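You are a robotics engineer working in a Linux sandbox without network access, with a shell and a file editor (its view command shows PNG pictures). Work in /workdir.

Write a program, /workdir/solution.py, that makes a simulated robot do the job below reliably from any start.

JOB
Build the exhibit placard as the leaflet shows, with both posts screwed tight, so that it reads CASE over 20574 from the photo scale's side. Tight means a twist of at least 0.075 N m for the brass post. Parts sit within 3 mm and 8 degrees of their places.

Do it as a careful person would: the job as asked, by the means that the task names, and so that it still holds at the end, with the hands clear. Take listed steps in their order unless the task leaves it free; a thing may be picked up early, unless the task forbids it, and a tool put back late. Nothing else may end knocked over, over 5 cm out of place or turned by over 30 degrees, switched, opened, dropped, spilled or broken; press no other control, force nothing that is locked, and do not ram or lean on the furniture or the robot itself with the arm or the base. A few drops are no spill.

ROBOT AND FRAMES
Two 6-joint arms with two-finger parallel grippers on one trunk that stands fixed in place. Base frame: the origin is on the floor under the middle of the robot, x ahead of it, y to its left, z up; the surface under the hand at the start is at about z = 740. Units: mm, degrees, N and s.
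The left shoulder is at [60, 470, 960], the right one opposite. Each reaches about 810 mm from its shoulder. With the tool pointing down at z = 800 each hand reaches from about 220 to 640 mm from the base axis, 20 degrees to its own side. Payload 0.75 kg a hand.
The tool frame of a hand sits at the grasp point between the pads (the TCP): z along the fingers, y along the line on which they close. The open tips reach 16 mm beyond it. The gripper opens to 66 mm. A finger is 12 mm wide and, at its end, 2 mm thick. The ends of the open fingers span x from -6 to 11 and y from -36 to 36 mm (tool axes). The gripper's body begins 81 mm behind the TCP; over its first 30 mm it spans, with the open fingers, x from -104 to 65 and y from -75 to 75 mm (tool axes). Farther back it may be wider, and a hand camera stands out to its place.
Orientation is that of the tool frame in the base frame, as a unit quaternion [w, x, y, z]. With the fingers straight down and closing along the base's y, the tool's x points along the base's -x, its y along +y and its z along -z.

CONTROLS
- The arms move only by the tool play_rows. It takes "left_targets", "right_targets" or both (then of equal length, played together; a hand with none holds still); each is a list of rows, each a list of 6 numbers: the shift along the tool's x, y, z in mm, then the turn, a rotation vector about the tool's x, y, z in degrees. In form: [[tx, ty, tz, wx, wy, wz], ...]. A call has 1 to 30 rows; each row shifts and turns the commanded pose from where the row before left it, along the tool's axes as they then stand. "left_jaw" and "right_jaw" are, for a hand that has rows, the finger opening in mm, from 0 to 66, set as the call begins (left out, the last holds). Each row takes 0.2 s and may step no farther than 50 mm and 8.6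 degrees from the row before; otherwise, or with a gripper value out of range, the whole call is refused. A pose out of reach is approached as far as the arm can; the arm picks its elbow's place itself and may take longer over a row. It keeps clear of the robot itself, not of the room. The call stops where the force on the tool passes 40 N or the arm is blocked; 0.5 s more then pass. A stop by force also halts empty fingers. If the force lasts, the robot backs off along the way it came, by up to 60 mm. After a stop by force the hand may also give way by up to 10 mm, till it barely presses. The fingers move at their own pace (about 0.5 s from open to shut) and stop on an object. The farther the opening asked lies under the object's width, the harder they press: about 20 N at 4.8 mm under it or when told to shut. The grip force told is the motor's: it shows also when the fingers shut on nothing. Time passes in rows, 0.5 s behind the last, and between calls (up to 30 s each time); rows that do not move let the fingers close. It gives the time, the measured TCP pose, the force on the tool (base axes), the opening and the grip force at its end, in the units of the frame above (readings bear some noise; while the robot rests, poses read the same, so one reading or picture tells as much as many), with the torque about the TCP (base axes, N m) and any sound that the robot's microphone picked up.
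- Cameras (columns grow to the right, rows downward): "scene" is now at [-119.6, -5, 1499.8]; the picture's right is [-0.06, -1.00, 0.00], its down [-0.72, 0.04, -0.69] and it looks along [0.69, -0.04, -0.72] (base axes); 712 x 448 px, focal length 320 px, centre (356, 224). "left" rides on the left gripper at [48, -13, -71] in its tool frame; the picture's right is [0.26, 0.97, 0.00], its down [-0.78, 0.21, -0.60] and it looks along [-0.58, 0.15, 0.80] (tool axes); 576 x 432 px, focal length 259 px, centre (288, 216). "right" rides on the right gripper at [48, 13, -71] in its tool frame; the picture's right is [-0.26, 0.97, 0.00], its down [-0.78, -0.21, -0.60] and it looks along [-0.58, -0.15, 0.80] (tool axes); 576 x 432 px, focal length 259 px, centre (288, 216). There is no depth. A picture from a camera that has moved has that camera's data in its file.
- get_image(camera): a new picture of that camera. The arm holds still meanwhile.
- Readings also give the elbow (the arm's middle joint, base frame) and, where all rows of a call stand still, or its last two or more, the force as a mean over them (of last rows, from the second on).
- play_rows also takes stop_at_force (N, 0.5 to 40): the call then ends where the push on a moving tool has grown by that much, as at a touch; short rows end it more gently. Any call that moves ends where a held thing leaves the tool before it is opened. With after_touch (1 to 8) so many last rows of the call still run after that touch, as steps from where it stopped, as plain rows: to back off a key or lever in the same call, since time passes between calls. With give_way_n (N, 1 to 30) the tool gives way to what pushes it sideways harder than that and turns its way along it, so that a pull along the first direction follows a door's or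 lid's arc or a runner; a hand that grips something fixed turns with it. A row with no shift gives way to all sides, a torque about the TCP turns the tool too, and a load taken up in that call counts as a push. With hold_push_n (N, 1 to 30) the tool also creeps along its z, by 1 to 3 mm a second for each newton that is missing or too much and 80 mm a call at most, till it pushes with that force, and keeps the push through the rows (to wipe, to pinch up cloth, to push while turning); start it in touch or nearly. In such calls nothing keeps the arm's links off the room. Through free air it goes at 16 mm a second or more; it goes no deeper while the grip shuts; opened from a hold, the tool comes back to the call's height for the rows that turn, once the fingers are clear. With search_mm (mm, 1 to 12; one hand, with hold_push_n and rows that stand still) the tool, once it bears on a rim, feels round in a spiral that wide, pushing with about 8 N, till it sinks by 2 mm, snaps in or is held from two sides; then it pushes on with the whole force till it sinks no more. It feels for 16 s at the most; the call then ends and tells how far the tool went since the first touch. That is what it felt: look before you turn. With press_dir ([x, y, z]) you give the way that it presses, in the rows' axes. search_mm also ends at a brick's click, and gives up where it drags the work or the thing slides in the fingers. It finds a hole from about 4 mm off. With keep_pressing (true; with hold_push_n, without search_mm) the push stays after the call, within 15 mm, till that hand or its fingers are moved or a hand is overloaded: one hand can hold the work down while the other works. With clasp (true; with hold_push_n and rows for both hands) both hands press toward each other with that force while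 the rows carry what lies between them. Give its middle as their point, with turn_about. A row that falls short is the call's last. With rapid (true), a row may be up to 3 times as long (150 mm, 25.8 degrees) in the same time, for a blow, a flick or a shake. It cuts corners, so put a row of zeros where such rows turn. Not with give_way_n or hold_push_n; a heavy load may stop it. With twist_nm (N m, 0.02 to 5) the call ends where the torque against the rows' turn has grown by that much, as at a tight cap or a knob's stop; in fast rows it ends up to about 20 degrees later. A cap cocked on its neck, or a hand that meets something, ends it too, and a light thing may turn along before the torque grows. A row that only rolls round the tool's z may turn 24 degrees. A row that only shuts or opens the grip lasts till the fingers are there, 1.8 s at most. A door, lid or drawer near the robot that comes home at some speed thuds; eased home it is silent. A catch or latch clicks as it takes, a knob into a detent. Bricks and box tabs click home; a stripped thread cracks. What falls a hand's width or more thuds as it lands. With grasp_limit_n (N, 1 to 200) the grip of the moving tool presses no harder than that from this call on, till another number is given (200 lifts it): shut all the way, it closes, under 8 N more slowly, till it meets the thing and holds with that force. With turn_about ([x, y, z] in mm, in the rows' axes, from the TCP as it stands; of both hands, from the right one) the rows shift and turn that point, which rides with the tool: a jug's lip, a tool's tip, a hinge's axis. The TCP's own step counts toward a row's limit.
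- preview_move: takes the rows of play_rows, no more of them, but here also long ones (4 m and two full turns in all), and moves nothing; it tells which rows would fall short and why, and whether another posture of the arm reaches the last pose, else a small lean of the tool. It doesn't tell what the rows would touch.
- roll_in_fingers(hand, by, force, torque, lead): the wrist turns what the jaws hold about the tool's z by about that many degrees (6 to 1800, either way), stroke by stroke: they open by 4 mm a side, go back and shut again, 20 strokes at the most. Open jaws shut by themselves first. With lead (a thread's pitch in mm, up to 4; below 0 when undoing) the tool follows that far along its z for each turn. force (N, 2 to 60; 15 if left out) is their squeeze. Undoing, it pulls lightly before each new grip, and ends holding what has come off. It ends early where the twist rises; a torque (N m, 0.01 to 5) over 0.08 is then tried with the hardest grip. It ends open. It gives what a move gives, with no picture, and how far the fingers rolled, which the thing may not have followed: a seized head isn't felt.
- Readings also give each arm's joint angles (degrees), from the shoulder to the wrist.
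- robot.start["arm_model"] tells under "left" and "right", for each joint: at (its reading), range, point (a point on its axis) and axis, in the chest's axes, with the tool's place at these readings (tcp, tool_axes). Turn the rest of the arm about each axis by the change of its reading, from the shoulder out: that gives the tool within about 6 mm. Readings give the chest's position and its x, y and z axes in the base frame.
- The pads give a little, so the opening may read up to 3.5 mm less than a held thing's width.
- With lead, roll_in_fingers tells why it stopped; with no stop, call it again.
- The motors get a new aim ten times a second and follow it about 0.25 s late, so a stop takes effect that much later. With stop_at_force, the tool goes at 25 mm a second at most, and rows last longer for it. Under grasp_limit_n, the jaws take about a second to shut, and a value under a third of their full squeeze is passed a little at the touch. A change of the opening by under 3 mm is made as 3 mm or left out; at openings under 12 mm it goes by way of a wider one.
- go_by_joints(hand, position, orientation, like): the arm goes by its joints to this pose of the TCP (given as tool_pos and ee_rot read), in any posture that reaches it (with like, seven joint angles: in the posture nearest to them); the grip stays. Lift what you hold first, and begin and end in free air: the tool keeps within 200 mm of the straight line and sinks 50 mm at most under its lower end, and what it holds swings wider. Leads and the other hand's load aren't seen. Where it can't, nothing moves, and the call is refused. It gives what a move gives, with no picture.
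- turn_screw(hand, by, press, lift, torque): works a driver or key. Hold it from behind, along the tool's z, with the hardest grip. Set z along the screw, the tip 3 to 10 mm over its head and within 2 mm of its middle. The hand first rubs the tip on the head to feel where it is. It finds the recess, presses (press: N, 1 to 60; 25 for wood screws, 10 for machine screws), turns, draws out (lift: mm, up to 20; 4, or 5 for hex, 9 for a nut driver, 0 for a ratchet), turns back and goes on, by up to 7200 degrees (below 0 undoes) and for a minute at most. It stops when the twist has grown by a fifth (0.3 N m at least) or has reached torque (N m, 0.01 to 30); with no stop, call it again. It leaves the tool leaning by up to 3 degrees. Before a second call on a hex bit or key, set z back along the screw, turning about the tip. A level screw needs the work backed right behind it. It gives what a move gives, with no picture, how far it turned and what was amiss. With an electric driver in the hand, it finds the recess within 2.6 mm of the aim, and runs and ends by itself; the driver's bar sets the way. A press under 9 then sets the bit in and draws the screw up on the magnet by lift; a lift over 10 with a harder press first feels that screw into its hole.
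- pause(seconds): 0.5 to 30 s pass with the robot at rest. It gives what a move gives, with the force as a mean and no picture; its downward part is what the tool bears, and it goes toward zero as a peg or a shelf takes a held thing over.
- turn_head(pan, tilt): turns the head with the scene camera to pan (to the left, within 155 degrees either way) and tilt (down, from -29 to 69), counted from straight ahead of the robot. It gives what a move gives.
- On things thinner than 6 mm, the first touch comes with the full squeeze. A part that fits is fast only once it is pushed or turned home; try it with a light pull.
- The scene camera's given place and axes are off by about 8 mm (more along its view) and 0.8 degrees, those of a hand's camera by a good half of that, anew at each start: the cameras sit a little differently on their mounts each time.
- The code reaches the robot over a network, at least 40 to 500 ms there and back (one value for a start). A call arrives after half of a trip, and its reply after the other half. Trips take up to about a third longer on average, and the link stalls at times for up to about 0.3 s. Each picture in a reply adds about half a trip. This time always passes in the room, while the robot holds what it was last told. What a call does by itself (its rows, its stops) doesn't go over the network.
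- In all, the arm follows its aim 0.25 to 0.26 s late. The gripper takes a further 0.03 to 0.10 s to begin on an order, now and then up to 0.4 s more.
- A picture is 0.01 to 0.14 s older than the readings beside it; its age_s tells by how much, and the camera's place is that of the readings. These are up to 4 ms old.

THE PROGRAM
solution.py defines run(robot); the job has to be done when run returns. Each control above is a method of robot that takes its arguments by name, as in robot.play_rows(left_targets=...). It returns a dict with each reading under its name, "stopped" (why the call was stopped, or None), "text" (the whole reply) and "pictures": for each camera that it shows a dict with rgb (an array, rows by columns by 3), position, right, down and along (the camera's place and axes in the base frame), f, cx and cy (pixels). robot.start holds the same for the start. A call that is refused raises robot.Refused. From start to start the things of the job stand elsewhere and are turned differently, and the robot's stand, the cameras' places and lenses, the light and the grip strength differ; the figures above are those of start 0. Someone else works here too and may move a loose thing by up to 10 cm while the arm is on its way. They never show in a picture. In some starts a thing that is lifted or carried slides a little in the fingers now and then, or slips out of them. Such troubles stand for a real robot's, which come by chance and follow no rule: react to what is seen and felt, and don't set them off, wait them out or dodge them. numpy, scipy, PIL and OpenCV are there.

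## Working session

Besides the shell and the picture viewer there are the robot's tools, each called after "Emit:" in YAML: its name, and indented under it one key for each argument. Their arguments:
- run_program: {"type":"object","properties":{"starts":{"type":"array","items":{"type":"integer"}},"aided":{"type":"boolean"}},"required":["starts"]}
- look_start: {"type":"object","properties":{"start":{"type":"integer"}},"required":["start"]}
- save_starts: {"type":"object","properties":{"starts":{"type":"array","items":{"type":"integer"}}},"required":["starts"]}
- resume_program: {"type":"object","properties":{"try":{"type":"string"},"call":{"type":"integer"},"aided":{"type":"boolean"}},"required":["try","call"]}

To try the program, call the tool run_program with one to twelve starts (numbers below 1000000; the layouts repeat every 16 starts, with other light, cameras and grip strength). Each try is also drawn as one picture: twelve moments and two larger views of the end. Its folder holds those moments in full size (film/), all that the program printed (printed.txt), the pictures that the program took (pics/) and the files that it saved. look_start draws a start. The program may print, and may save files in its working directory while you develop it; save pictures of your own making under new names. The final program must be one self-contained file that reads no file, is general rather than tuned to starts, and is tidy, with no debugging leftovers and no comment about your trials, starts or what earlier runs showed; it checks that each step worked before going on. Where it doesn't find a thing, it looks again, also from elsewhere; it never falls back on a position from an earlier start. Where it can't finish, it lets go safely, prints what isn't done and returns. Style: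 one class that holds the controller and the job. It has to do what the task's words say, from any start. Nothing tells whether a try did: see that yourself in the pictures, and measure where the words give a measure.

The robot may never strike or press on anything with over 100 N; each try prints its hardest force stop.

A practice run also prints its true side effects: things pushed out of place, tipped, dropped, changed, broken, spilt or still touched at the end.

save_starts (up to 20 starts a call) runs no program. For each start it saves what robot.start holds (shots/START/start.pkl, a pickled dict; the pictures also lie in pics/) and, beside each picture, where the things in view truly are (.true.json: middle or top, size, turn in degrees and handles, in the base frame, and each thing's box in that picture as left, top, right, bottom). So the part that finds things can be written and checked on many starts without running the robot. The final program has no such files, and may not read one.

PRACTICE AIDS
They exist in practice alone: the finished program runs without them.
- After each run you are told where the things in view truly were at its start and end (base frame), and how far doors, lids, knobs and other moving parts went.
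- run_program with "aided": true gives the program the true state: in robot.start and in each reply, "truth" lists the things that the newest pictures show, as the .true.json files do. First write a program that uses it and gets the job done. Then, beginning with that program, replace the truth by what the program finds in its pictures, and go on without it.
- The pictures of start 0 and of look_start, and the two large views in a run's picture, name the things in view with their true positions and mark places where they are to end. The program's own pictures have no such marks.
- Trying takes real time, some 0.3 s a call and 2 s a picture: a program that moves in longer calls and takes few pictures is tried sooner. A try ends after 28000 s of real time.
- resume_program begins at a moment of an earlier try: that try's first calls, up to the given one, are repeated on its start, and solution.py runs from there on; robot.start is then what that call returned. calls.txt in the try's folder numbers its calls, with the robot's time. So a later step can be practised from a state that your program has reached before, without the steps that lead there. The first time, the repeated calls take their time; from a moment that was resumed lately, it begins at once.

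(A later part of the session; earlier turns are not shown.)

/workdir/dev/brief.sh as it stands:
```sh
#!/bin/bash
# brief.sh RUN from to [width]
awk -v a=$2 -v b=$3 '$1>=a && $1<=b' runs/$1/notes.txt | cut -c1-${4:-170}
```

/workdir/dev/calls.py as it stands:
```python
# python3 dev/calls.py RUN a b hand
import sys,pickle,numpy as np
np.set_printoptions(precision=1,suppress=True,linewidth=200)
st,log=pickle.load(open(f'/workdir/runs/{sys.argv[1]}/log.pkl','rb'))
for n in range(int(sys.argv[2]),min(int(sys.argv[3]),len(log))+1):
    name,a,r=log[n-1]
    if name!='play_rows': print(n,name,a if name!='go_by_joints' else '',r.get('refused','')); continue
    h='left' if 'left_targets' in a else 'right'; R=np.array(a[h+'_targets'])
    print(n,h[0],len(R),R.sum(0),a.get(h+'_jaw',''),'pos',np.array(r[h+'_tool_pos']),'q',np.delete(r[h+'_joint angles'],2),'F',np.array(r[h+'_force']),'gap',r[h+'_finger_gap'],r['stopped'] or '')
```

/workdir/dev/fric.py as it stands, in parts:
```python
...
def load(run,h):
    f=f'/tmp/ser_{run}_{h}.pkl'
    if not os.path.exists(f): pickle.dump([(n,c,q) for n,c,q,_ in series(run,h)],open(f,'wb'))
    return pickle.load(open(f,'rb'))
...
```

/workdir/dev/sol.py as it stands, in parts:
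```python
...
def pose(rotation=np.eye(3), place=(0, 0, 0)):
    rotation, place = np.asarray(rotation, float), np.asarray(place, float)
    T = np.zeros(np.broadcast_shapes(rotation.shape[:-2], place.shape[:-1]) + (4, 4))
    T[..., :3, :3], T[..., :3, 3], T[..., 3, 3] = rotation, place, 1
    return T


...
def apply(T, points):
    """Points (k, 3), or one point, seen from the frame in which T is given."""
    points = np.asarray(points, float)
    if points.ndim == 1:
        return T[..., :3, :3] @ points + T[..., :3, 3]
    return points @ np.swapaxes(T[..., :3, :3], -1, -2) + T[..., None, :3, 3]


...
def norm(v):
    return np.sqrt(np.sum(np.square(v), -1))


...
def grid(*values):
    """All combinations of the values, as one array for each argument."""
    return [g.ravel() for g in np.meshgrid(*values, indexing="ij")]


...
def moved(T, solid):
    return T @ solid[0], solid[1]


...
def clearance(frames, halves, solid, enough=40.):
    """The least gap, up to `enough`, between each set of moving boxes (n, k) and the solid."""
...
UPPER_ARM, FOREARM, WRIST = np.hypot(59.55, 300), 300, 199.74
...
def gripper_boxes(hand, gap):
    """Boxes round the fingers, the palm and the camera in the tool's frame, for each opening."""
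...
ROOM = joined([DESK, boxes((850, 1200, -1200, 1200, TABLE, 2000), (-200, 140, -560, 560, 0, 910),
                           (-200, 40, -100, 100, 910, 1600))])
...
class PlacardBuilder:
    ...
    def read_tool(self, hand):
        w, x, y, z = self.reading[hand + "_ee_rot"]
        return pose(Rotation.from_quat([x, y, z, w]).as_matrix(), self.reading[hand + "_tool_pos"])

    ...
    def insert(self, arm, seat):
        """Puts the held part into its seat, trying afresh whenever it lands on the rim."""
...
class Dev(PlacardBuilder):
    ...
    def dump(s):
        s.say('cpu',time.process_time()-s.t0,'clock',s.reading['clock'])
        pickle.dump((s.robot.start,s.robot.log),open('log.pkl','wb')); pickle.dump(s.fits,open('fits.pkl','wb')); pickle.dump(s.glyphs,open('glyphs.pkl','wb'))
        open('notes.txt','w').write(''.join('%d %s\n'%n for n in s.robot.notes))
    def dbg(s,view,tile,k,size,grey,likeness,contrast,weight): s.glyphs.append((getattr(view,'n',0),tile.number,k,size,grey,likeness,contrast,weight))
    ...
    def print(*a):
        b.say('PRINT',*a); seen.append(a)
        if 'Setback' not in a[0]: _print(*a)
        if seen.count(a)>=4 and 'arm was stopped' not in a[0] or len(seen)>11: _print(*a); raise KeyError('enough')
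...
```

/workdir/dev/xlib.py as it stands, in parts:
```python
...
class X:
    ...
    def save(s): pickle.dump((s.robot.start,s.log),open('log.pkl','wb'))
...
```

```bash
cd /workdir; python3 - <<'E'
import pickle,numpy as np,glob
np.set_printoptions(precision=2,suppress=True,linewidth=160)
R=[]
for f in glob.glob('runs/02[1-4]_start*/glyphs.pkl'):
    for n,t,k,size,grey,l,c,w in pickle.load(open(f,'rb')):
        R.append((size,l.max(),c,w,len(l)))
R=np.array(R)
for size in (29,8.6):
  for nl in (5,4):
    r=R[(R[:,0]==size)&(R[:,4]==nl)]
    H,_,_=np.histogram2d(r[:,1],r[:,2],[[-1,.2,.3,.4,.45,.5,.55,.6,.7,.8,1],[0,.1,.22,.3,.4,.5,.6,.7,.8,1,1.2,1.5,5]])
    print(size,nl); print(H.astype(int))
E
```

```text
29 5
[[ 49  97  32   3   1   0   0   0   1   1   0   0]
 [ 16  39  13   7   2   0   2   0   0   0   0   0]
 [ 16  43  71  18   1   0   0   0   1   1   1   9]
 [  3   1   2   0   0   0   0   0   1   5  48  42]
 [  0   0   0   0   0   0   0   0   0   4  27  25]
 [  2   0   0   0   0   0   0   0   2   2  24  14]
 [  0   0   0   1   0   0   0   0   1   2   1   6]
 [  0   0   0   0   0   0   0   2   0   9  50  86]
 [  0   0   0   0   0   0   1   0   0   2   1   3]
 [  0   0   0   0   0   0   0   0   0   4  32 324]]
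29 4
[[121 168  65  54  15   2   1   0   1   0   0   0]
 [ 42  78  14  19   3   1   0   0   0   0   1   0]
 [ 12  13   1   1   1   0   0   1   2  13  25   4]
 [  4   4   0   0   1   1   0   1   2   3  14   1]
 [  0   0   0   0   0   0   0   0   3   3  50  19]
 [  0   0   0   0   0   2   1   1   3   7  23   1]
 [  0   0   0   0   0   0   0   0   4   0   0   0]
 [  0   0   0   0   0   0   0   0   0   0   0   0]
 [  0   0   0   0   0   0   1   1   1   1   0   0]
 [  0   0   0   0   0   0   0   0   8  16 130 169]]
8.6 5
[[  7   5   0   0   1   0   0   0   0   0   0   0]
 [  8   9   1   0   0   2   0   0   0   1   0   0]
 [  3   9   1   2   1   0   0   0   0   3   0   0]
 [  0   0   0   0   2   0   0   0   1   3   1   0]
 [  0   1   0   0   0   1   1   3   9  20  30  20]
 [  0   0   0   0   1   4   6  10  19  21  17   9]
 [  0   0   0   0   3   6   7  11  10   7   4   2]
 [  0   0   0   3   7  21  44  49 128 134 169  97]
 [  0   0   0   1   7  22  22  26  29  19   6   0]
 [  0   0   0   8  22  54  64  63 199 187 279 134]]
8.6 4
[[  3   4   0   6   0   0   1   0   0   1   0   0]
 [  3   1   0   2   0   0   2   3   2   2   5   1]
 [  0   1   0   1   2   3  11  14  40  43  39   6]
 [  0   1   0   1   2   1   2   1   2   8   0   0]
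 [  0   0   0   1   1   0   0   5   8   2   6   0]
 [  0   0   0   0   1   0   2   4   9   9   8   1]
 [  0   0   0   0   3   7   5   8  33  40  37   2]
 [  0   0   0   2   5   5   8  13  52  55  71   2]
 [  0   0   0   1   4   5   7   0   7   4   1   1]
 [  0   0   0   2  26  31  48  73 244 230 252  21]]
```

```bash
cd /workdir; cat > /tmp/body.py <<'E'
import pickle,glob,sys,numpy as np
sys.path.insert(0,'dev')
from sol import *
out=[]
for f in sorted(glob.glob('runs/0[12]*_start*/notes.txt')):
    t=open(f).read()
    if "robot's body" not in t: continue
    start,log=pickle.load(open(f.replace('notes.txt','log.pkl'),'rb'))
    last=None
    for i,(name,a,r) in enumerate(log):
        if "robot's body" in r.get('text',''):
            hand='left' if 'left hand out' in r['text'] else 'right'
            w,x,y,z=r[hand+'_ee_rot']; T=pose(Rotation.from_quat([x,y,z,w]).as_matrix(),r[hand+'_tool_pos'])
            if last is not None and norm(last-T[:3,3])<15: continue
            last=T[:3,3]
            fr,h=moved(T,gripper_boxes(hand,60))
            c=np.vstack([apply(a_,np.stack(grid(*[(-1,1)]*3),-1)*b) for a_,b in zip(fr,h)])
            k=c[:,0].argmin()
            wrist=T[:3,3]-WRIST*T[:3,2]
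            print(f[5:16],i,hand,'tcp',T[:3,3].round(),'z',T[:3,2].round(2),'x',T[:3,0].round(2),'minx',c[k].round(),'box',k//8,'wrist',wrist.round(),'elbow',r[hand+'_elbow'],'clr %.0f'%clearance(fr[None],h,(ROOM[0][2:],ROOM[1][2:]),99.)[0])
E
python3 /tmp/body.py
```

```text
015_start0/ 47 left tcp [276.  24. 938.] z [ 0.88 -0.47 -0.07] x [ 0.04 -0.07  1.  ] minx [ 47. 100. 910.] box 15 wrist [100. 118. 951.] elbow [81.1, 282.8, 1201.2] clr -17
024_start55 800 right tcp [270. -37. 802.] z [ 0.43  0.25 -0.87] x [0.78 0.37 0.5 ] minx [108. -87. 874.] box 14 wrist [183. -87. 975.] elbow [119.9, -282.0, 1193.9] clr -32
024_start56 501 left tcp [279. 274. 814.] z [ 0.36  0.47 -0.8 ] x [0.47 0.65 0.59] minx [140. 161. 978.] box 15 wrist [206. 180. 975.] elbow [129.9, 331.0, 1223.2] clr 11
```

```bash
cd /workdir; for s in 49 60; do echo == $s; grep -E "DROP|FOUND|PRINT|ADOPT" runs/024_start$s/notes.txt | awk '$1>100' | cut -c1-130 | head -24; done; ls runs/024_start49 runs/024_start49/film
```

```text
== 49
399 PRINT Setback: the number is not where it was.
402 ADOPT s number 13 True [312. 534. 740.] -60 0  [0.92 0.94] share 1.00
404 ADOPT l number 13 True [310. 531. 740.] 118 0  [0.94 0.93 0.94] share 0.98
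549 PRINT Setback: the number is not where it was.
552 ADOPT s number 13 True [311. 535. 740.] -66 0  [0.93 0.94] share 0.81
554 ADOPT l number 13 True [309. 532. 740.] 116 0  [0.88 0.87 0.9 ] share 1.00
572 DROP number 13 [403. 412. 937.]
574 PRINT Setback: the left arm was stopped on its way.
577 ADOPT s number 13 True [398. 372. 759.] -62 90  [0.77 0.94] share 0.99
579 ADOPT l number 13 True [391. 367. 762.] -147 90 TUMBLED [0.59 0.73 0.98] share 1.00
588 FOUND number True [405. 348. 763.] 35 90 truth [404.0, 350.0, 762.0] 35.0 90
650 DROP rail 1 [433.  48. 918.]
652 PRINT Setback: the left arm was stopped on its way.
693 FOUND rail False [435.  47. 924.] 93 0 truth [434.0, 51.0, 778.0] -87.0 0
693 PRINT Setback: the rail can't be found.
732 FOUND rail False [435.  47. 924.] 93 0 truth [434.0, 51.0, 778.0] -87.0 0
732 PRINT Setback: the rail can't be found.
770 FOUND rail False [435.  47. 924.] 93 0 truth [434.0, 51.0, 778.0] -87.0 0
770 PRINT Setback: the rail can't be found.
796 ADOPT l rail 1 False [ 266. -121.  868.] 84 148 TUMBLED [0.34 0.42 0.59] share 0.58
812 FOUND rail False [ 262. -118.  861.] 84 148 truth [434.0, 51.0, 778.0] -87.0 0
812 PRINT Setback: the rail can't be found.
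== 60
426 PRINT Setback: the number is not where it was.
428 ADOPT s number 14 True [276. -51. 740.] 107 0  [0.92 0.89] share 1.00
430 ADOPT r number 14 True [ 508. -162.  819.] -151 80 TUMBLED [0.65 0.67 0.91] share 0.95
433 ADOPT r number 14 True [ 438. -121.  842.] 141 100 TUMBLED [0.26 0.54 0.85] share 0.79
436 ADOPT r number 14 True [ 553. -174.  798.] 48 69 TUMBLED [0.47 0.74 0.93] share 0.93
438 ADOPT r number 14 True [ 459. -510.  766.] -1 91 TUMBLED [0.55 0.75 0.93] share 0.97
440 ADOPT r number 14 True [ 343. -473.  810.] 167 94 TUMBLED [0.57 0.61 0.75] share 0.74
442 ADOPT r number 14 True [ 278. -392.  801.] 132 84 TUMBLED [0.25 0.27 0.64] share 0.71
448 ADOPT r number 14 True [ 403. -200.  860.] 93 151 TUMBLED [0.38 0.46 0.91] share 0.86
451 ADOPT r number 14 True [ 532. -139.  805.] -46 116 TUMBLED [0.79 0.66 0.9 ] share 0.96
454 ADOPT r number 14 True [434. -12. 788.] 2 89 TUMBLED [0.53 0.62 0.85] share 0.85
457 ADOPT r number 14 True [ 532. -108.  833.] -8 88 TUMBLED [0.57 0.75 0.9 ] share 0.95
460 ADOPT r number 14 True [666. -49. 771.] -89 48 TUMBLED [0.48 0.53 0.85] share 0.74
465 ADOPT r number 14 True [ 654. -193.  770.] 65 69 TUMBLED [0.48 0.61 0.88] share 0.83
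472 ADOPT r number 14 True [ 650. -139.  794.] 105 54 TUMBLED [0.49 0.55 0.88] share 0.72
474 ADOPT r number 14 True [696. -46. 787.] -83 58 TUMBLED [0.42 0.54 0.89] share 0.84
478 ADOPT l number 14 True [ 473. -556.  757.] -14 63 TUMBLED [0.42 0.69 0.92] share 0.89
484 ADOPT r number 14 False [ 727. -298.  787.] 123 67 TUMBLED [0.35 0.72 0.79] share 0.69
484 ADOPT r number 14 False [ 456. -572.  785.] -37 69 TUMBLED [0.   0.06 0.7 ] share 0.55
488 ADOPT r number 14 True [ 533. -191.  810.] -71 145 TUMBLED [0.31 0.55 0.93] share 1.00
490 ADOPT r number 14 True [449. -94. 771.] -68 56 TUMBLED [0.51 0.58 0.85] share 0.76
493 ADOPT r number 14 False [615. -95. 747.] -136 76 TUMBLED [0.53 0.64 0.88] share 0.91
493 ADOPT r number 14 True [572. -44. 822.] 105 104 TUMBLED [0.45 0.65 0.9 ] share 0.99
495 ADOPT r number 14 True [694. 115. 782.] -55 73 TUMBLED [0.39 0.51 0.86] share 0.87
runs/024_start49:
calls.txt
film
film.png
fits.pkl
glyphs.pkl
log.pkl
notes.txt
pics
printed.txt
solution.py

runs/024_start49/film:
00_0s.png
01_58s.png
02_117s.png
03_206s.png
04_332s.png
05_519s.png
06_801s.png
07_981s.png
08_1153s.png
09_1315s.png
10_1495s.png
11_1676s.png
```

```bash
cd /workdir; dev/brief.sh 024_start60 420 436 150; grep -E "DROP|FOUND|PRINT|>> survey" runs/024_start60/notes.txt | cut -c1-130;  python3 dev/show.py 024_start60 423-433 3 0.8
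```

```text
423 PLAN number 14 right w 12 pad [ 0.  0. 38.] lean -40 off 0 take 0.8 give 0.9 
423 >> pick number 14
426    track r number 14 False  0.49 n44 s2 [ 2.6 -1.3 -1.7 -0.  -0.2 -0.6] 0.51 n46 s1 [ 2.7 -1.3 -1.7 -0.  -0.1 -0.7]
426 PRINT Setback: the number is not where it was.
426 >> survey t=1002
428    track s base 0 True  0.98 n540 s0 [-0.2 -0.2  0.2 -0.3 -0.1  0. ]
428    track s rail 1 True  1.00 n334 s1 [-0.5  0.7 -0.2 -0.1  0.   0.1]
428    track s title 2 True  1.00 n329 s0 [-0.1 -0.4 -0.2  0.2 -0.1  0. ]
428    track s leaflet 3 True  0.82 n154 s0 [ 0.2 -0.8  1.  -0.1  0.1 -0. ]
428    track s scale 4 True  0.97 n264 s1 [-1.  -1.3 -0.2 -0.1  0.   0.2]
428    track s block 5 True  0.92 n264 s0 [-0.1  0.1 -0.3  0.3 -0.1  0.1]
428    track s letter 8 True  0.81 n73 s0 [-1.3 -0.8 -1.3  0.1  0.   0.1]
428    track s letter 9 True  0.96 n86 s1 [ 0.3 -1.6  1.3 -0.1  0.   0.1]
428    track s letter 10 True  0.99 n89 s1 [-1.1  3.6 -3.9 -0.1  0.   0. ]
428    track s letter 11 True  0.88 n76 s0 [-0.5 -0.2  0.1 -0.1 -0.1  0.1]
428    track s number 12 True  1.00 n90 s0 [ 1.1 -0.3  1.9 -0.1  0.  -0.1]
428    track s number 13 True  0.99 n85 s1 [ 1.   0.7  0.8  0.1  0.1 -0.1]
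428    track s number 15 True  0.98 n88 s0 [ 0.  -0.5  0.2  0.1  0.  -0. ]
428    track s number 16 True  0.78 n70 s0 [ 1.7  1.9 -2.7  0.1  0.   0.1]
428    track s number 14 True  1.00 n90 s1 [ 0.3 -0.3 -0.7  0.1  0.   4.8]
428 ADOPT s number 14 True [276. -51. 740.] 107 0  [0.92 0.89] share 1.00
430    track r base 0 True  0.88 n375 s3 [-0.2  0.1 -1.6 -0.5 -0.1  0. ]
430    track r rail 1 True  0.99 n195 s3 [-0.6  0.4 -0.9 -0.3  0.   0.1]
430    track r number 12 True  0.97 n87 s0 [-0.2 -0.1 -0.5  0.   0.   0. ]
430    track r number 14 True  0.95 n80 s5 [22.9  1.1  9.6 -3.2  2.9  2.8]
430 ADOPT r number 14 True [ 508. -162.  819.] -151 80 TUMBLED [0.65 0.67 0.91] share 0.95
433    track r number 14 False  0.54 n27 s13 [ 19.   -2.4   5.2  -1.6 -29.8  -1.4]
433    track r base 0 True  0.91 n371 s0 [-0.9 -0.3  0.9  0.1  0.1  0.1]
433    track r title 2 False  0.61 n140 s2 [-0.6  0.7 -0.   0.2  0.1 -0.1]
433    track r scale 4 True  0.93 n88 s1 [ 0.3  1.1 -0.2 -0.   0.1 -0.2]
433    track r number 14 True  0.79 n69 s2 [-8.7 -0.5  4.6 -2.1 -2.3 -2.6]
433 ADOPT r number 14 True [ 438. -121.  842.] 141 100 TUMBLED [0.26 0.54 0.85] share 0.79
436    track r number 14 False  0.42 n38 s9 [  1.7 -13.7  12.7   4.5   0.3   0.4]
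436    track r base 0 True  0.90 n85 s0 [-0.2 -0.4 -0.2 -0.1  0.  -0.1]
436    track r rail 1 True  0.91 n42 s1 [-0.  -0.3 -0.4 -0.  -0.   0.1]
436    track r title 2 True  0.81 n93 s0 [-0.2  0.2 -0.  -0.   0.   0.1]
436    track r number 14 True  0.93 n84 s0 [ 2.2 -0.5 -4.  -0.3  1.2 -0.3]
436 ADOPT r number 14 True [ 553. -174.  798.] 48 69 TUMBLED [0.47 0.74 0.93] share 0.93
0 DROPS {(np.str_('scale'), 0): 14, (np.str_('letter'), 2): 9, (np.str_('title'), 0): 25}
19 >> survey t=37
426 PRINT Setback: the number is not where it was.
426 >> survey t=1002
690 PRINT Setback: no grip on the number can be reached.
690 >> survey t=1676
882 DROP letter 11 [322. 358. 825.]
884 PRINT Setback: the letter has slipped out.
884 >> survey t=2105
896 FOUND letter True [322. 358. 765.] -16 0 truth [324.0, 351.0, 765.0] -16.0 0
1020 DROP title 2 [398. -35. 958.]
1022 PRINT Setback: the right arm was stopped on its way.
1022 >> survey t=2404
1082 FOUND title True [483. -41. 758.] -88 0 truth [398.0, -42.0, 787.0] -89.0 0
1082 PRINT Setback: the base can't be found.
1098 >> survey t=2602
1157 FOUND title True [390. -29. 753.] 92 138 truth [398.0, -42.0, 787.0] -89.0 0
1157 PRINT Setback: the base can't be found.
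1173 >> survey t=2815
1232 FOUND title False [740. 223. 821.] 146 27 truth [398.0, -42.0, 787.0] -89.0 0
1232 PRINT Setback: the base can't be found.
1248 >> survey t=3049
1305 FOUND title False [481. -20. 798.] 92 93 truth [398.0, -42.0, 787.0] -89.0 0
1305 PRINT Setback: the base can't be found.
[426, 428, 430, 433]
```

View /workdir/v/a.png

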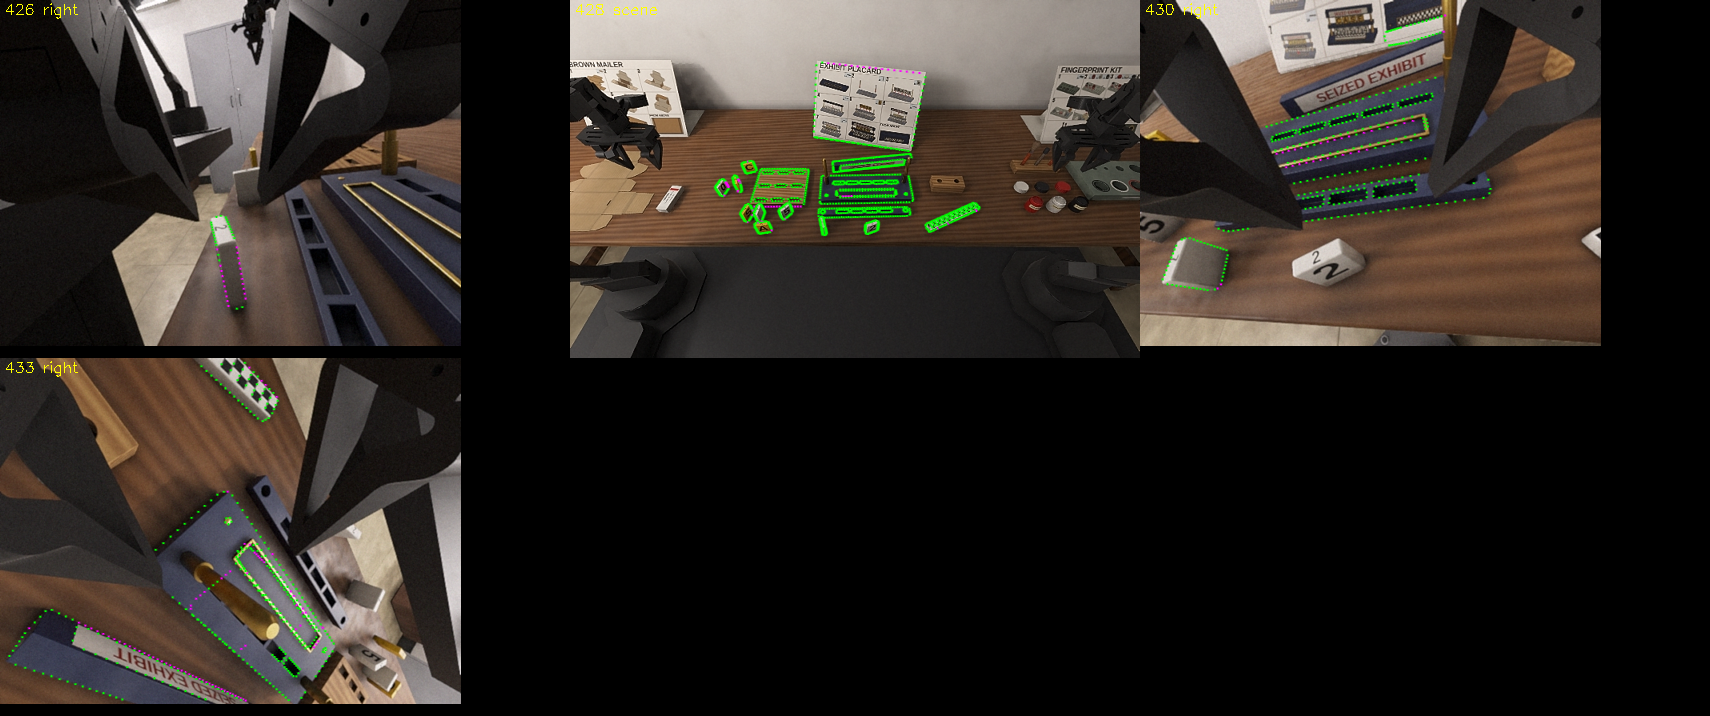

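```bash
cd /workdir; dev/brief.sh 024_start60 1022 1030 130 | head -24; grep -E "ADOPT|PLAN|PRINT" runs/024_start60/notes.txt | awk '$1>600 && $1<720' | cut -c1-140 | tail -12;  python3 - <<'E'
from PIL import Image
import glob
ims=[]
for s in (49,51,53,59,60):
    f=sorted(glob.glob('/workdir/runs/024_start%d/pics/*scene.png'%s))[-1]
    im=Image.open(f).crop((190,110,530,330)).resize((680,440),Image.LANCZOS); ims.append(im)
W=Image.new('RGB',(680*3,880))
for i,im in enumerate(ims): W.paste(im,(680*(i%3),440*(i//3)))
W.save('/workdir/v/a.png')
E
```

```text
1022 PRINT Setback: the right arm was stopped on its way.
1022 >> survey t=2404
1025    track s base 0 False  0.46 n146 s1 [ 0.3 -0.5 -0.   0.2 -0.  -0. ]
1025    track s leaflet 3 True  0.82 n154 s0 [ 0.1 -0.8  1.  -0.   0.2  0. ]
1025    track s scale 4 True  0.94 n256 s0 [-0.3 -0.5 -0.3 -0.1 -0.   0. ]
1025    track s block 5 True  0.89 n270 s0 [-0.2  0.3 -0.4  0.2 -0.1  0. ]
1025    track s base 0 True  0.87 n108 s34 [  3.4  18.7  -0.8  -0.9  -0.3 -14.2]
1025 ADOPT s base 0 True [458. -32. 740.] 106 0  [0.45] share 0.87
1027    track l base 0 False  0.52 n194 s1 [ 1.8 -0.2 -1.5  0.  -0.2  0. ]
1029    track l base 0 False  0.36 n109 s1 [ 0.7  2.1  0.3  0.2 -0.1 -0.3]
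704 ADOPT l number 14 False [295. 495. 823.] 159 74 TUMBLED [0.41 0.39 0.55] share 0.51
704 ADOPT l number 14 False [262. 370. 771.] -2 88 TUMBLED [0.39 0.46 0.58] share 0.43
704 ADOPT l number 14 False [398. 545. 804.] 88 91 TUMBLED [0.3  0.35 0.63] share 0.43
708 ADOPT l number 14 False [472. 425. 740.] 94 0  [0.52 0.55 0.59] share 0.41
708 ADOPT l number 14 False [424. 406. 740.] 114 0  [0.56 0.49 0.62] share 0.37
708 ADOPT l number 14 False [433. 508. 793.] 161 59 TUMBLED [0.31 0.43 0.57] share 0.41
710 ADOPT l number 14 False [295. 318. 778.] 35 32 TUMBLED [0.51 0.53 0.61] share 0.62
710 ADOPT l number 14 False [285. 240. 854.] -10 112 TUMBLED [0.51 0.52 0.61] share 0.64
710 ADOPT l number 14 False [362. 338. 740.] -57 0  [0.53 0.46 0.57] share 0.56
712 ADOPT l number 14 True [676. 119. 788.] 65 45 TUMBLED [0.41 0.51 0.86] share 0.76
714 ADOPT l number 14 True [682.  21. 803.] 52 69 TUMBLED [0.39 0.52 0.85] share 0.97
718 ADOPT r number 14 True [351. 231. 770.] 81 90  [0.75 0.84 0.86] share 0.79
```

View /workdir/v/a.png

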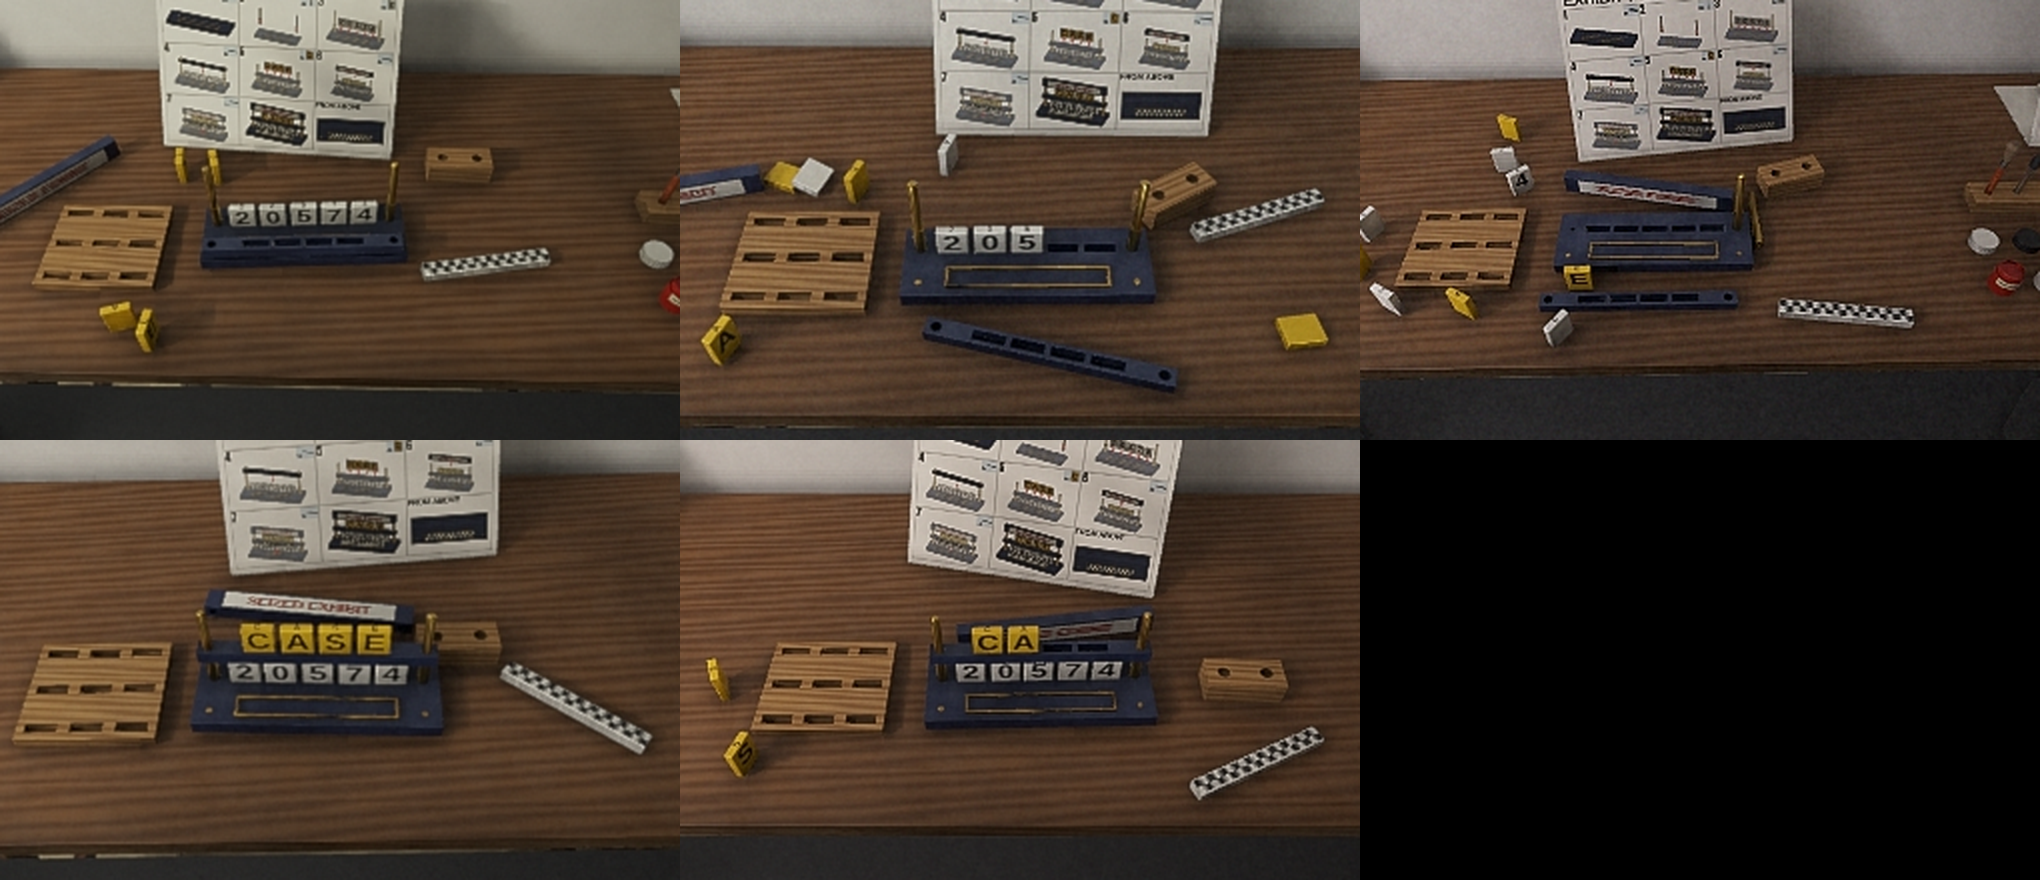

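```bash
cd /workdir; python3 - <<'E'
import json
d=json.load(open('shots/0/pics/000_scene.true.json'))
for t in (d if isinstance(d,list) else d['things'] if 'things' in d else d.values()):
    if 'post' in str(t.get('name')) : print(t)
E
cat dev/disc2.py; cat dev/sub.py; cat dev/e12.py; cat dev/offdrop.py
```

```text
{'name': 'brass post', 'centre': [495.0, -272.0, 812.0], 'size': [16.0, 16.0, 132.0], 'yaw': -105.0, 'tilt': 2, 'foot_top_z': [746.0, 878.0], 'box': [427, 214, 438, 240]}
{'name': 'brass post', 'centre': [479.0, -330.0, 812.0], 'size': [16.0, 16.0, 132.0], 'yaw': -105.0, 'tilt': 2, 'foot_top_z': [746.0, 878.0], 'box': [447, 217, 460, 244]}
# scene discovery on the parked pictures of runs
import sys,pickle,time,json,glob; sys.path.insert(0,'/workdir/dev')
from sol import *
from lay import things
class Fake:
    Refused=Exception
    def __init__(s,st,r): s.start=st; s.r=r
    def get_image(s,camera): return s.r
ims=[]; V='-v' in sys.argv
for d in [a for a in sys.argv[1:] if a[0]!='-']:
  for seed in range(1 if V else 3):
    st,log=pickle.load(open(f'/workdir/runs/{d}/log.pkl','rb')); n=[i for i,c in enumerate(log) if c[1].get('camera')=='scene'][0]
    b=Dev(Fake(st,log[n][2])); b.rng=np.random.default_rng(seed); b.reading=log[n-1][2]
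    for a in b.arms.values(): b.note_joints(a)
    t0=time.process_time(); v=b.picture(); b.find_missing(v)
    print(d,b.check(things(int(d.split('start')[1])%16)),'cpu %.1f'%(time.process_time()-t0),[l[17:] for _,l in b.robot.notes if l.startswith('ADOPT s leaflet')],b.where(b.parts[3])[:2,3].round(),'%.0f'%heading(b.where(b.parts[3])))
    if V:
        im=cv2.resize(log[n][2]['pictures']['scene']['rgb'][60:240,160:540,::-1],None,fx=2.4,fy=2.4,interpolation=cv2.INTER_CUBIC); C=inv(b.camera(v)[0])
        for p in b.parts:
            if p.found:
                _,uv,_,sh=project(v,C@b.where(p),p.shape.edges)
                for u in (uv[sh][::3]-[160,60]+.5)*2.4-.5: cv2.circle(im,tuple(np.round(u*8).astype(int).tolist()),4,(0,255,0),-1,cv2.LINE_AA,3)
        ims.append(im)
if V: ims+=[0*ims[0]]*(len(ims)%2); cv2.imwrite('/workdir/v/a.png',np.vstack([np.hstack(ims[i:i+2]) for i in range(0,len(ims),2)]))
def sub(p,*pairs):
    p='/workdir/'+p; s=open(p).read()
    for a,b in pairs:
        assert a in s,(p,a); s=s.replace(a,b)
    open(p,'w').write(s)
def cut(p,a,b,new):
    p='/workdir/'+p; s=open(p).read(); i=s.index(a); j=s.index(b,i) if b else len(s); open(p,'w').write(s[:i]+new+s[j:])
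def _peck(s,arm,seat,aim):
    s.hov=None; h=PlacardBuilder.peck(s,arm,seat,aim); tr(s,arm.held); s.say('PECK',arm.held.kind,'%.1f'%h,'aim',np.array(aim,float),'hover',s.hov[:3],'seen',s.offset(arm.held,seat),'F',arm.force); return h
def _lower(s,arm,seat,*a,**k):
    if s.hov is None: s.hov=s.offset(arm.held,seat)
    PlacardBuilder.lower(s,arm,seat,*a,**k)
Dev.peck=_peck; Dev.lower=_lower; Dev.hov=None
def _wind(s,arm,seat,tools,width,**o):
    n=len(s.robot.log); r=PlacardBuilder.wind(s,arm,seat,tools,width,**o); h=arm.hand
    T=[t for c in s.robot.log[n:] for t in c[2].get('truth',[])]; P=apply(s.where(seat.parent)@seat.T,66*Z)
    y=[(t['yaw'],t['foot_top_z'][0]) for t in T if t['name']=='brass post' and norm(t['centre']-P)<20][:1]; B=[(t['centre'][:2],t['yaw']) for t in T if t['name']=='placard base'][:1]
    s.say('WIND',h,'n',len(tools),'%.0f %s'%r,'before',y,B)
    return r
Dev.wind=_wind
def _mark(name):
    def f(s,*a,**k):
        p=[x for x in a if hasattr(x,'kind')]
        s.say('>>',name,*[(x.kind,x.number) for x in p],'t=%.0f'%s.reading['clock']); r=getattr(PlacardBuilder,name)(s,*a,**k)
        if name in('put',): tr(s,p[0]); s.say('PUT',p[0].kind,s.offset(p[0],a[1]))
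        if name=='screw': s.say('SCREWED',p[0].turned,'%.3f'%p[0].twist)
        if name=='survey': s.say('TILES',[(p.number,TEXT[p.kind][p.place],'%.2f'%p.sureness) for p in s.parts if p.kind in TILES])
        return r
    setattr(Dev,name,f)
for _n in('survey','put','screw','pick','set_down','review','recover','finish','confirm'): _mark(_n)
_print=print
def exp(b):
    global print
    seen=[]
    def print(*a):
        b.say('PRINT',*a); seen.append(a)
        if seen.count(a)==1: _print(*a)
        if seen.count(a)>=3 or len(seen)>7: raise KeyError('enough')
    b.build()
def run(robot): guarded(robot,exp)
# python3 dev/offdrop.py mode n... : at each part's turn, tries planning from a fallen (drop) or shifted (move) pose
import sys,copy; sys.path.insert(0,'/workdir/dev')
from offplan import *
mode=sys.argv[1]
def one(n):
    b=setup(n); rng=np.random.default_rng(n+1000*len(mode)); res=[]; real=Off.do
    def do(part,seat):
        T0,shape0=b.where(part),part.shape; goal=b.where(seat.parent)@seat.T
        if rng.random()<(1 if part.kind not in TILES else .45) and not(mode=='move' and part.kind=='post'):
            part.shape=BARE_POST if part.kind=='post' else shape0
            for _ in range(300):
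                if mode=='move': T=shift(*unit(rng.normal(size=2))*rng.uniform(50,100))@T0
                else:
                    u=min(1,rng.uniform(.3,1.5)); p=T0[:2,3]*u+goal[:2,3]*(1-u)+rng.normal(size=2)*25; R=part.shape.rests; R=R[1:] if part.kind=='post' else R[[1,3,4,4,4,5,5,5]] if part.kind in TILES else R
                    T=shift(*p,TABLE)@turn(Z,rng.uniform(0,360) if part.kind not in BARS else heading(T0)+rng.normal()*15)@R[rng.integers(len(R))]
                    if (abs(apply(inv(b.where(b.base)),(T@part.shape.solid[0][0])[:3,3])[:2])<(150,48)).all() and part.kind not in BARS: T=shift(z=PLATE+2)@T
                if clearance((T@part.shape.solid[0])[None],part.shape.solid[1],joined([b.part_solids([part]),b.stand,b.kits]))[0]>(10 if mode=='move' else 1) and T[0,3]>220: break
            else: T=None
            if T is not None:
                b.attach(part,None,T,[1]*6); b.txt=''; c=b.middle(part); o=b.on_base(part); states=[(p.parent,p.link.value) for p in b.parts]
                try: b.fetch(part,b.entry(part,seat)); ok=b.txt if b.worst>9 or b.txt.count(':')>4 else None
                except Setback as e:
                    for a in b.arms.values(): a.held=None
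                    b.attach(part,None,T,[1]*6); del b.do; c2=copy.deepcopy(b); b.do=do; k=part.number; c2.parts[k].failures=1; step=c2.open_tasks()[0].step
                    c2.open_tasks=lambda: [t for t in PlacardBuilder.open_tasks(c2)] if not c2.parts[k].placed else []
                    try: c2.work(); ok='later '+c2.txt
                    except Setback as e: ok='FAIL '+b.txt
                res.append((part.kind,ok and '%s %d at %s on base %s tilt %.0f head %.0f: %s'%(part.kind,n,c.round(),o.round(),tilt(T),heading(T),ok)))
                for a in b.arms.values(): a.held=None
                b.attach(part,None,T0,[1]*6); b.txt=''; b.worst=0
            part.shape=shape0
        real(b,part,seat)
    b.do=do
    try: b.work()
    except Setback as e: res.append(('x','%d work fails %s'%(n,e)))
    return res
if __name__=='__main__':
    import collections; C=collections.Counter(); F=collections.Counter()
    for res in Pool(2).imap(one,list(map(int,sys.argv[2:])) or range(16)):
        for k,t in res:
            C[k]+=1; F[k]+=bool(t and 'FAIL' in t)
            if t: print(t[:210],flush=True)
    print({k:'%d/%d'%(F[k],C[k]) for k in C})
```

```bash
cd /workdir; grep -E "DROP|FOUND|PRINT|>> survey|PLAN|ADOPT s post|ADOPT . post" runs/024_start51/notes.txt | cut -c1-150 | head -40; tail -5 runs/024_start51/printed.txt
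```

```text
0 DROPS {(np.str_('post'), 0): 12, (np.str_('scale'), 0): 25, (np.str_('number'), 3): 21}
19 >> survey t=32
22 ADOPT s post 6 True [ 604. -279.  746.] -62 0  [0.79] share 0.79
22 ADOPT s post 7 True [ 632. -332.  746.] -62 0  [0.79] share 0.84
60 PLAN post 6 right w 16 pad [ 0.  0. 45.] lean -40 off 0 take 2.1 give 1.3 
71 DROP post 6 [ 600. -283.  895.]
73 PRINT Setback: the right arm was stopped on its way.
75 >> survey t=168
78 FOUND post True [ 313. -520. 1038.] -20 41 truth [273.0, -522.0, 989.0] -18.0 41
78 PLAN post 6 right w 16 pad [-1. -0. 44.] lean -41 off 0 take 0.0 give 0.8 
80 PRINT Setback: the right arm was stopped on its way.
80 >> survey t=185
83 ADOPT s post 6 True [ 553. -257.  749.] -90 91  [0.44 0.75] share 0.87
85 ADOPT r post 6 True [ 550. -253.  749.] -94 91  [0.4  0.77 0.82] share 0.73
105 FOUND post True [ 557. -186.  748.] -94 91 truth [558.0, -189.0, 748.0] -156.0 91
105 PLAN letter 8 right w 40 pad [ 0. 11. 21.] lean -110 off 26 take 6.5 give inf station [ 349. -378.  746.] -173 90
123 PLAN post 7 right w 16 pad [ 0.  0. 45.] lean -30 off 0 take 1.8 give 0.4 
142 PRINT Setback: the post has slipped out.
142 >> survey t=341
146 ADOPT s post 6 True [ 267. -243.  749.] 143 91  [0.59 0.7 ] share 0.66
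146 ADOPT s post 7 True [555. -86. 749.] 67 91  [0.42 0.69] share 0.69
148 ADOPT r post 7 True [ 491. -211.  749.] -117 91  [0.35 0.78 0.83] share 0.79
150 ADOPT r post 6 True [ 383. -328.  749.] -37 91  [0.51 0.74 0.79] share 0.88
183 FOUND post True [ 329. -288.  747.] -32 91 truth [328.0, -290.0, 748.0] -126.0 91
183 PRINT Setback: no grip on the post can be reached.
183 >> survey t=447
224 FOUND post True [ 329. -288.  747.] -30 91 truth [328.0, -290.0, 748.0] -126.0 91
224 PLAN post 6 right w 16 pad [-6.  0. 41.] lean -62 off 0 take 6.4 give 3.9 
369 PRINT Setback: no grip on the post can be reached.
371 >> survey t=890
406 FOUND post True [ 460. -160.  822.] -89 0 truth [460.0, -166.0, 822.0] 62.0 0
406 PRINT Setback: no grip on the post can be reached.
408 >> survey t=999
437 FOUND post True [ 460. -160.  822.] -89 0 truth [460.0, -166.0, 822.0] 62.0 0
437 PLAN title 2 left w 22 pad [-36.   0.  25.] lean -35 off 20 take 14.9 give 3.5 station [548. 512. 740.] 104 0
458 PLAN post 7 right w 11 pad [-7.  0. 81.] lean -85 off 0 take 5.4 give inf station [ 332. -161.  749.] 97 91
477 PLAN post 7 right w 16 pad [-6.  0. 42.] lean -52 off 0 take 4.3 give 3.4 
632 PLAN number 13 right w 12 pad [ 0.  0. 38.] lean -40 off 0 take 1.1 give 1.2 
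676 PLAN number 14 left w 12 pad [ 0.  0. 38.] lean -10 off 0 take 0.0 give 1.1 
716 PLAN number 16 right w 40 pad [-0. -1. 40.] lean -30 off 0 take 2.1 give inf station [ 439. -292.  740.] 168 0
Setback: no grip on the scale can be reached.
                                                                            ^^^^^^^^^^^^^^^^^^^^^^^^
KeyError: 'enough'
```

View /workdir/runs/024_start51/film.png

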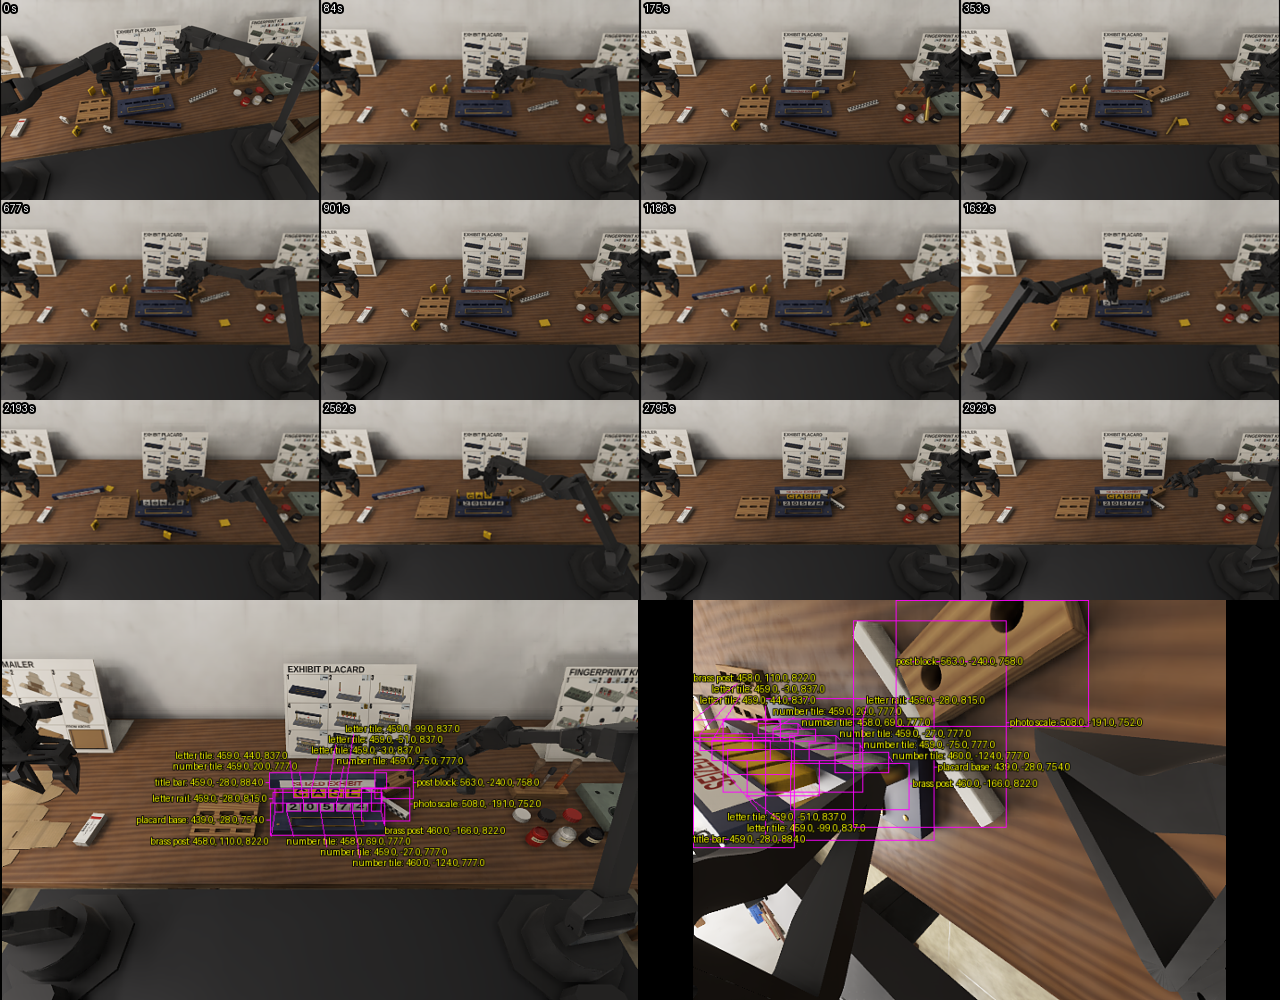

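```bash
cd /workdir; dev/brief.sh 024_start51 123 142 170; python3 dev/calls.py 024_start51 124 142; python3 - <<'E'
import pickle
st,log=pickle.load(open('/workdir/runs/024_start51/log.pkl','rb'))
last=None
for i,(n,a,r) in enumerate(log[:200]):
    for t in r.get('truth',[]):
        if t['name']=='post block' and (t['centre'],t['yaw'])!=last: last=(t['centre'],t['yaw']); print(i+1,t)
E
```

```text
123 PLAN post 7 right w 16 pad [ 0.  0. 45.] lean -30 off 0 take 1.8 give 0.4 
123 >> pick post 7
126    track r post 7 True  0.84 n85 s0 [ 0.2  0.3 -0.4  0.3 -0.2  1.5] 0.84 n85 s0 [ 0.   0.2 -0.6 -0.   0.2  1.5]
128    track r post 7 True  0.80 n76 s1 [ 0.3  0.7 -0.5  0.8 -1.  -0.2] 0.81 n77 s0 [ 0.6  0.9 -0.5  0.9 -1.2  1.8]
132    track r post 7 True  0.59 n35 s6 [-1.3 -1.7  4.2  3.3 -4.7 -0.1] 0.64 n51 s9 [ -2.5  -2.7 -19.    2.1  -3.2  -0. ]
135    track r base 0 True  0.93 n55 s1 [ 0.5  0.3  0.1  0.1 -0.1 -0.1]
135    track r post 7 False  0.21 n15 s3 [ 1.2  1.1 -1.8 -4.   5.7  0. ] 0.50 n29 s6 [ 3.1  1.6  5.2 -3.6  2.4  0. ]
140    track l base 0 True  0.86 n331 s1 [ 0.1 -0.2  0.5 -0.2  0.1 -0.1] 0.84 n325 s1 [ 0.  -0.2  0.6 -0.3  0.1 -0.1]
140    track l post 7 True STRAYED 0.23 n12 s0 [ 0.3 -1.1 -0.8 -0.3 -0.4 -0. ] 0.74 n39 s22 [ 11.1  -4.2 -27.9   0.3 -15.7  -0.1]
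141    track r base 0 True  0.95 n53 s1 [ 0.2 -0.2 -0.3 -0.  -0.1 -0.1]
141    track r post 7 False  0.22 n18 s2 [ 0.9 -0.  -2.6  0.6 -0.5  0. ] 0.35 n27 s5 [-6.  -7.9  6.8 -4.2  1.8  0.1]
142 PRINT Setback: the post has slipped out.
142 >> survey t=341
124 r 18 [ -59.6 -105.5    7.3   14.9   10.7   56.9] 36.0 pos [ 477.8 -373.3  813.6] q [ 14.2  23.  109.6  -4.   37.2 -17.9] F [-4.8 -2.   1.5] gap 36.0 
125 r 18 [-123.8   19.5   -3.5   11.8  -17.6   51.8] 36.0 pos [ 595.2 -328.9  852.5] q [ 21.9  32.8  89.1 -34.6  37.4  63.2] F [-4.8 -1.   1.6] gap 36.0 
126 get_image {'camera': 'right'} 
127 r 5 [-0.9 -0.3 41.7 -0.9 -0.4 -1.3]  pos [ 614.7 -329.6  819.5] q [ 20.7  38.8  85.5 -35.4  33.7  62.9] F [-5.2 -1.9  2. ] gap 36.0 
128 get_image {'camera': 'right'} 
129 r 5 [-0.  -1.7 26.2  0.2 -0.2 -0.2]  pos [ 628.9 -335.   796.7] q [ 19.5  43.1  82.2 -36.   32.3  62.2] F [-4.9 -1.8  2.6] gap 36.0 
130 r 5 [0. 0. 0. 0. 0. 0.] 0.0 pos [ 629.4 -335.5  796.7] q [ 19.5  43.2  82.1 -36.4  32.3  62.2] F [-5.6 -1.6  2.2] gap 15.3 
131 r 9 [-36.8   1.2 -49.   -0.5  -1.3   0.5]  pos [ 628.1 -336.4  838.4] q [ 19.5  38.7  81.4 -31.9  37.   57. ] F [ 0.5  0.9 -4.4] gap 11.1 
132 get_image {'camera': 'right'} 
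133 go_by_joints  
134 r 16 [183.5 130.1 -94.4  -2.4   3.1  -1.2]  pos [ 464.5 -157.   840. ] q [ 47.5  31.5  93.5 -37.6  45.3  85.7] F [-1.  -0.9 11.7] gap 11.1 
135 get_image {'camera': 'right'} 
136 r 3 [ 6.6 -6.5 12.7  1.1  0.9  0.6]  pos [ 465.1 -156.3  839.4] q [ 47.5  31.6  93.6 -37.9  44.8  86. ] F [-5.4 -3.8 23.8] gap 11.4 
137 l 16 [ -99.3 -289.   186.7   41.6   15.3  -58.3] 66.0 pos [509.7 197.5 978. ] q [16.  23.5 85.5 50.8 62.8 48.6] F [-4.4  2.1  0.1] gap 66.0 
138 l 16 [ 13.5  -8.1 248.4   2.2  22.2 -60.9] 66.0 pos [508.3 -36.2 867.8] q [35.6 56.2 61.6 86.4 49.  92.8] F [-5.3  4.6  1.7] gap 66.0 
139 get_image {'camera': 'left'} 
140 get_image {'camera': 'left'} 
141 get_image {'camera': 'right'} 
142 r 6 [-18.6   0.5 -12.3   0.1  13.1   0.7]  pos [ 466.  -165.9  834.8] q [ 41.8  33.8  85.8 -16.   53.2  65.4] F [-4.5 -3.1  3.6] gap 0.0 
14 {'name': 'post block', 'centre': [617.0, -313.0, 758.0], 'size': [110.0, 50.0, 36.0], 'yaw': -64.0, 'tilt': 0, 'foot_top_z': [740.0, 776.0]}
68 {'name': 'post block', 'centre': [618.0, -312.0, 758.0], 'size': [110.0, 50.0, 36.0], 'yaw': -65.0, 'tilt': 0, 'foot_top_z': [740.0, 776.0]}
130 {'name': 'post block', 'centre': [617.0, -312.0, 758.0], 'size': [110.0, 50.0, 36.0], 'yaw': -65.0, 'tilt': 0, 'foot_top_z': [740.0, 776.0]}
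131 {'name': 'post block', 'centre': [616.0, -313.0, 758.0], 'size': [110.0, 50.0, 36.0], 'yaw': -66.0, 'tilt': 0, 'foot_top_z': [740.0, 776.0]}
133 {'name': 'post block', 'centre': [614.0, -314.0, 758.0], 'size': [110.0, 50.0, 36.0], 'yaw': -68.0, 'tilt': 0, 'foot_top_z': [740.0, 776.0]}
134 {'name': 'post block', 'centre': [559.0, -236.0, 758.0], 'size': [110.0, 50.0, 36.0], 'yaw': -59.0, 'tilt': 0, 'foot_top_z': [740.0, 776.0]}
```

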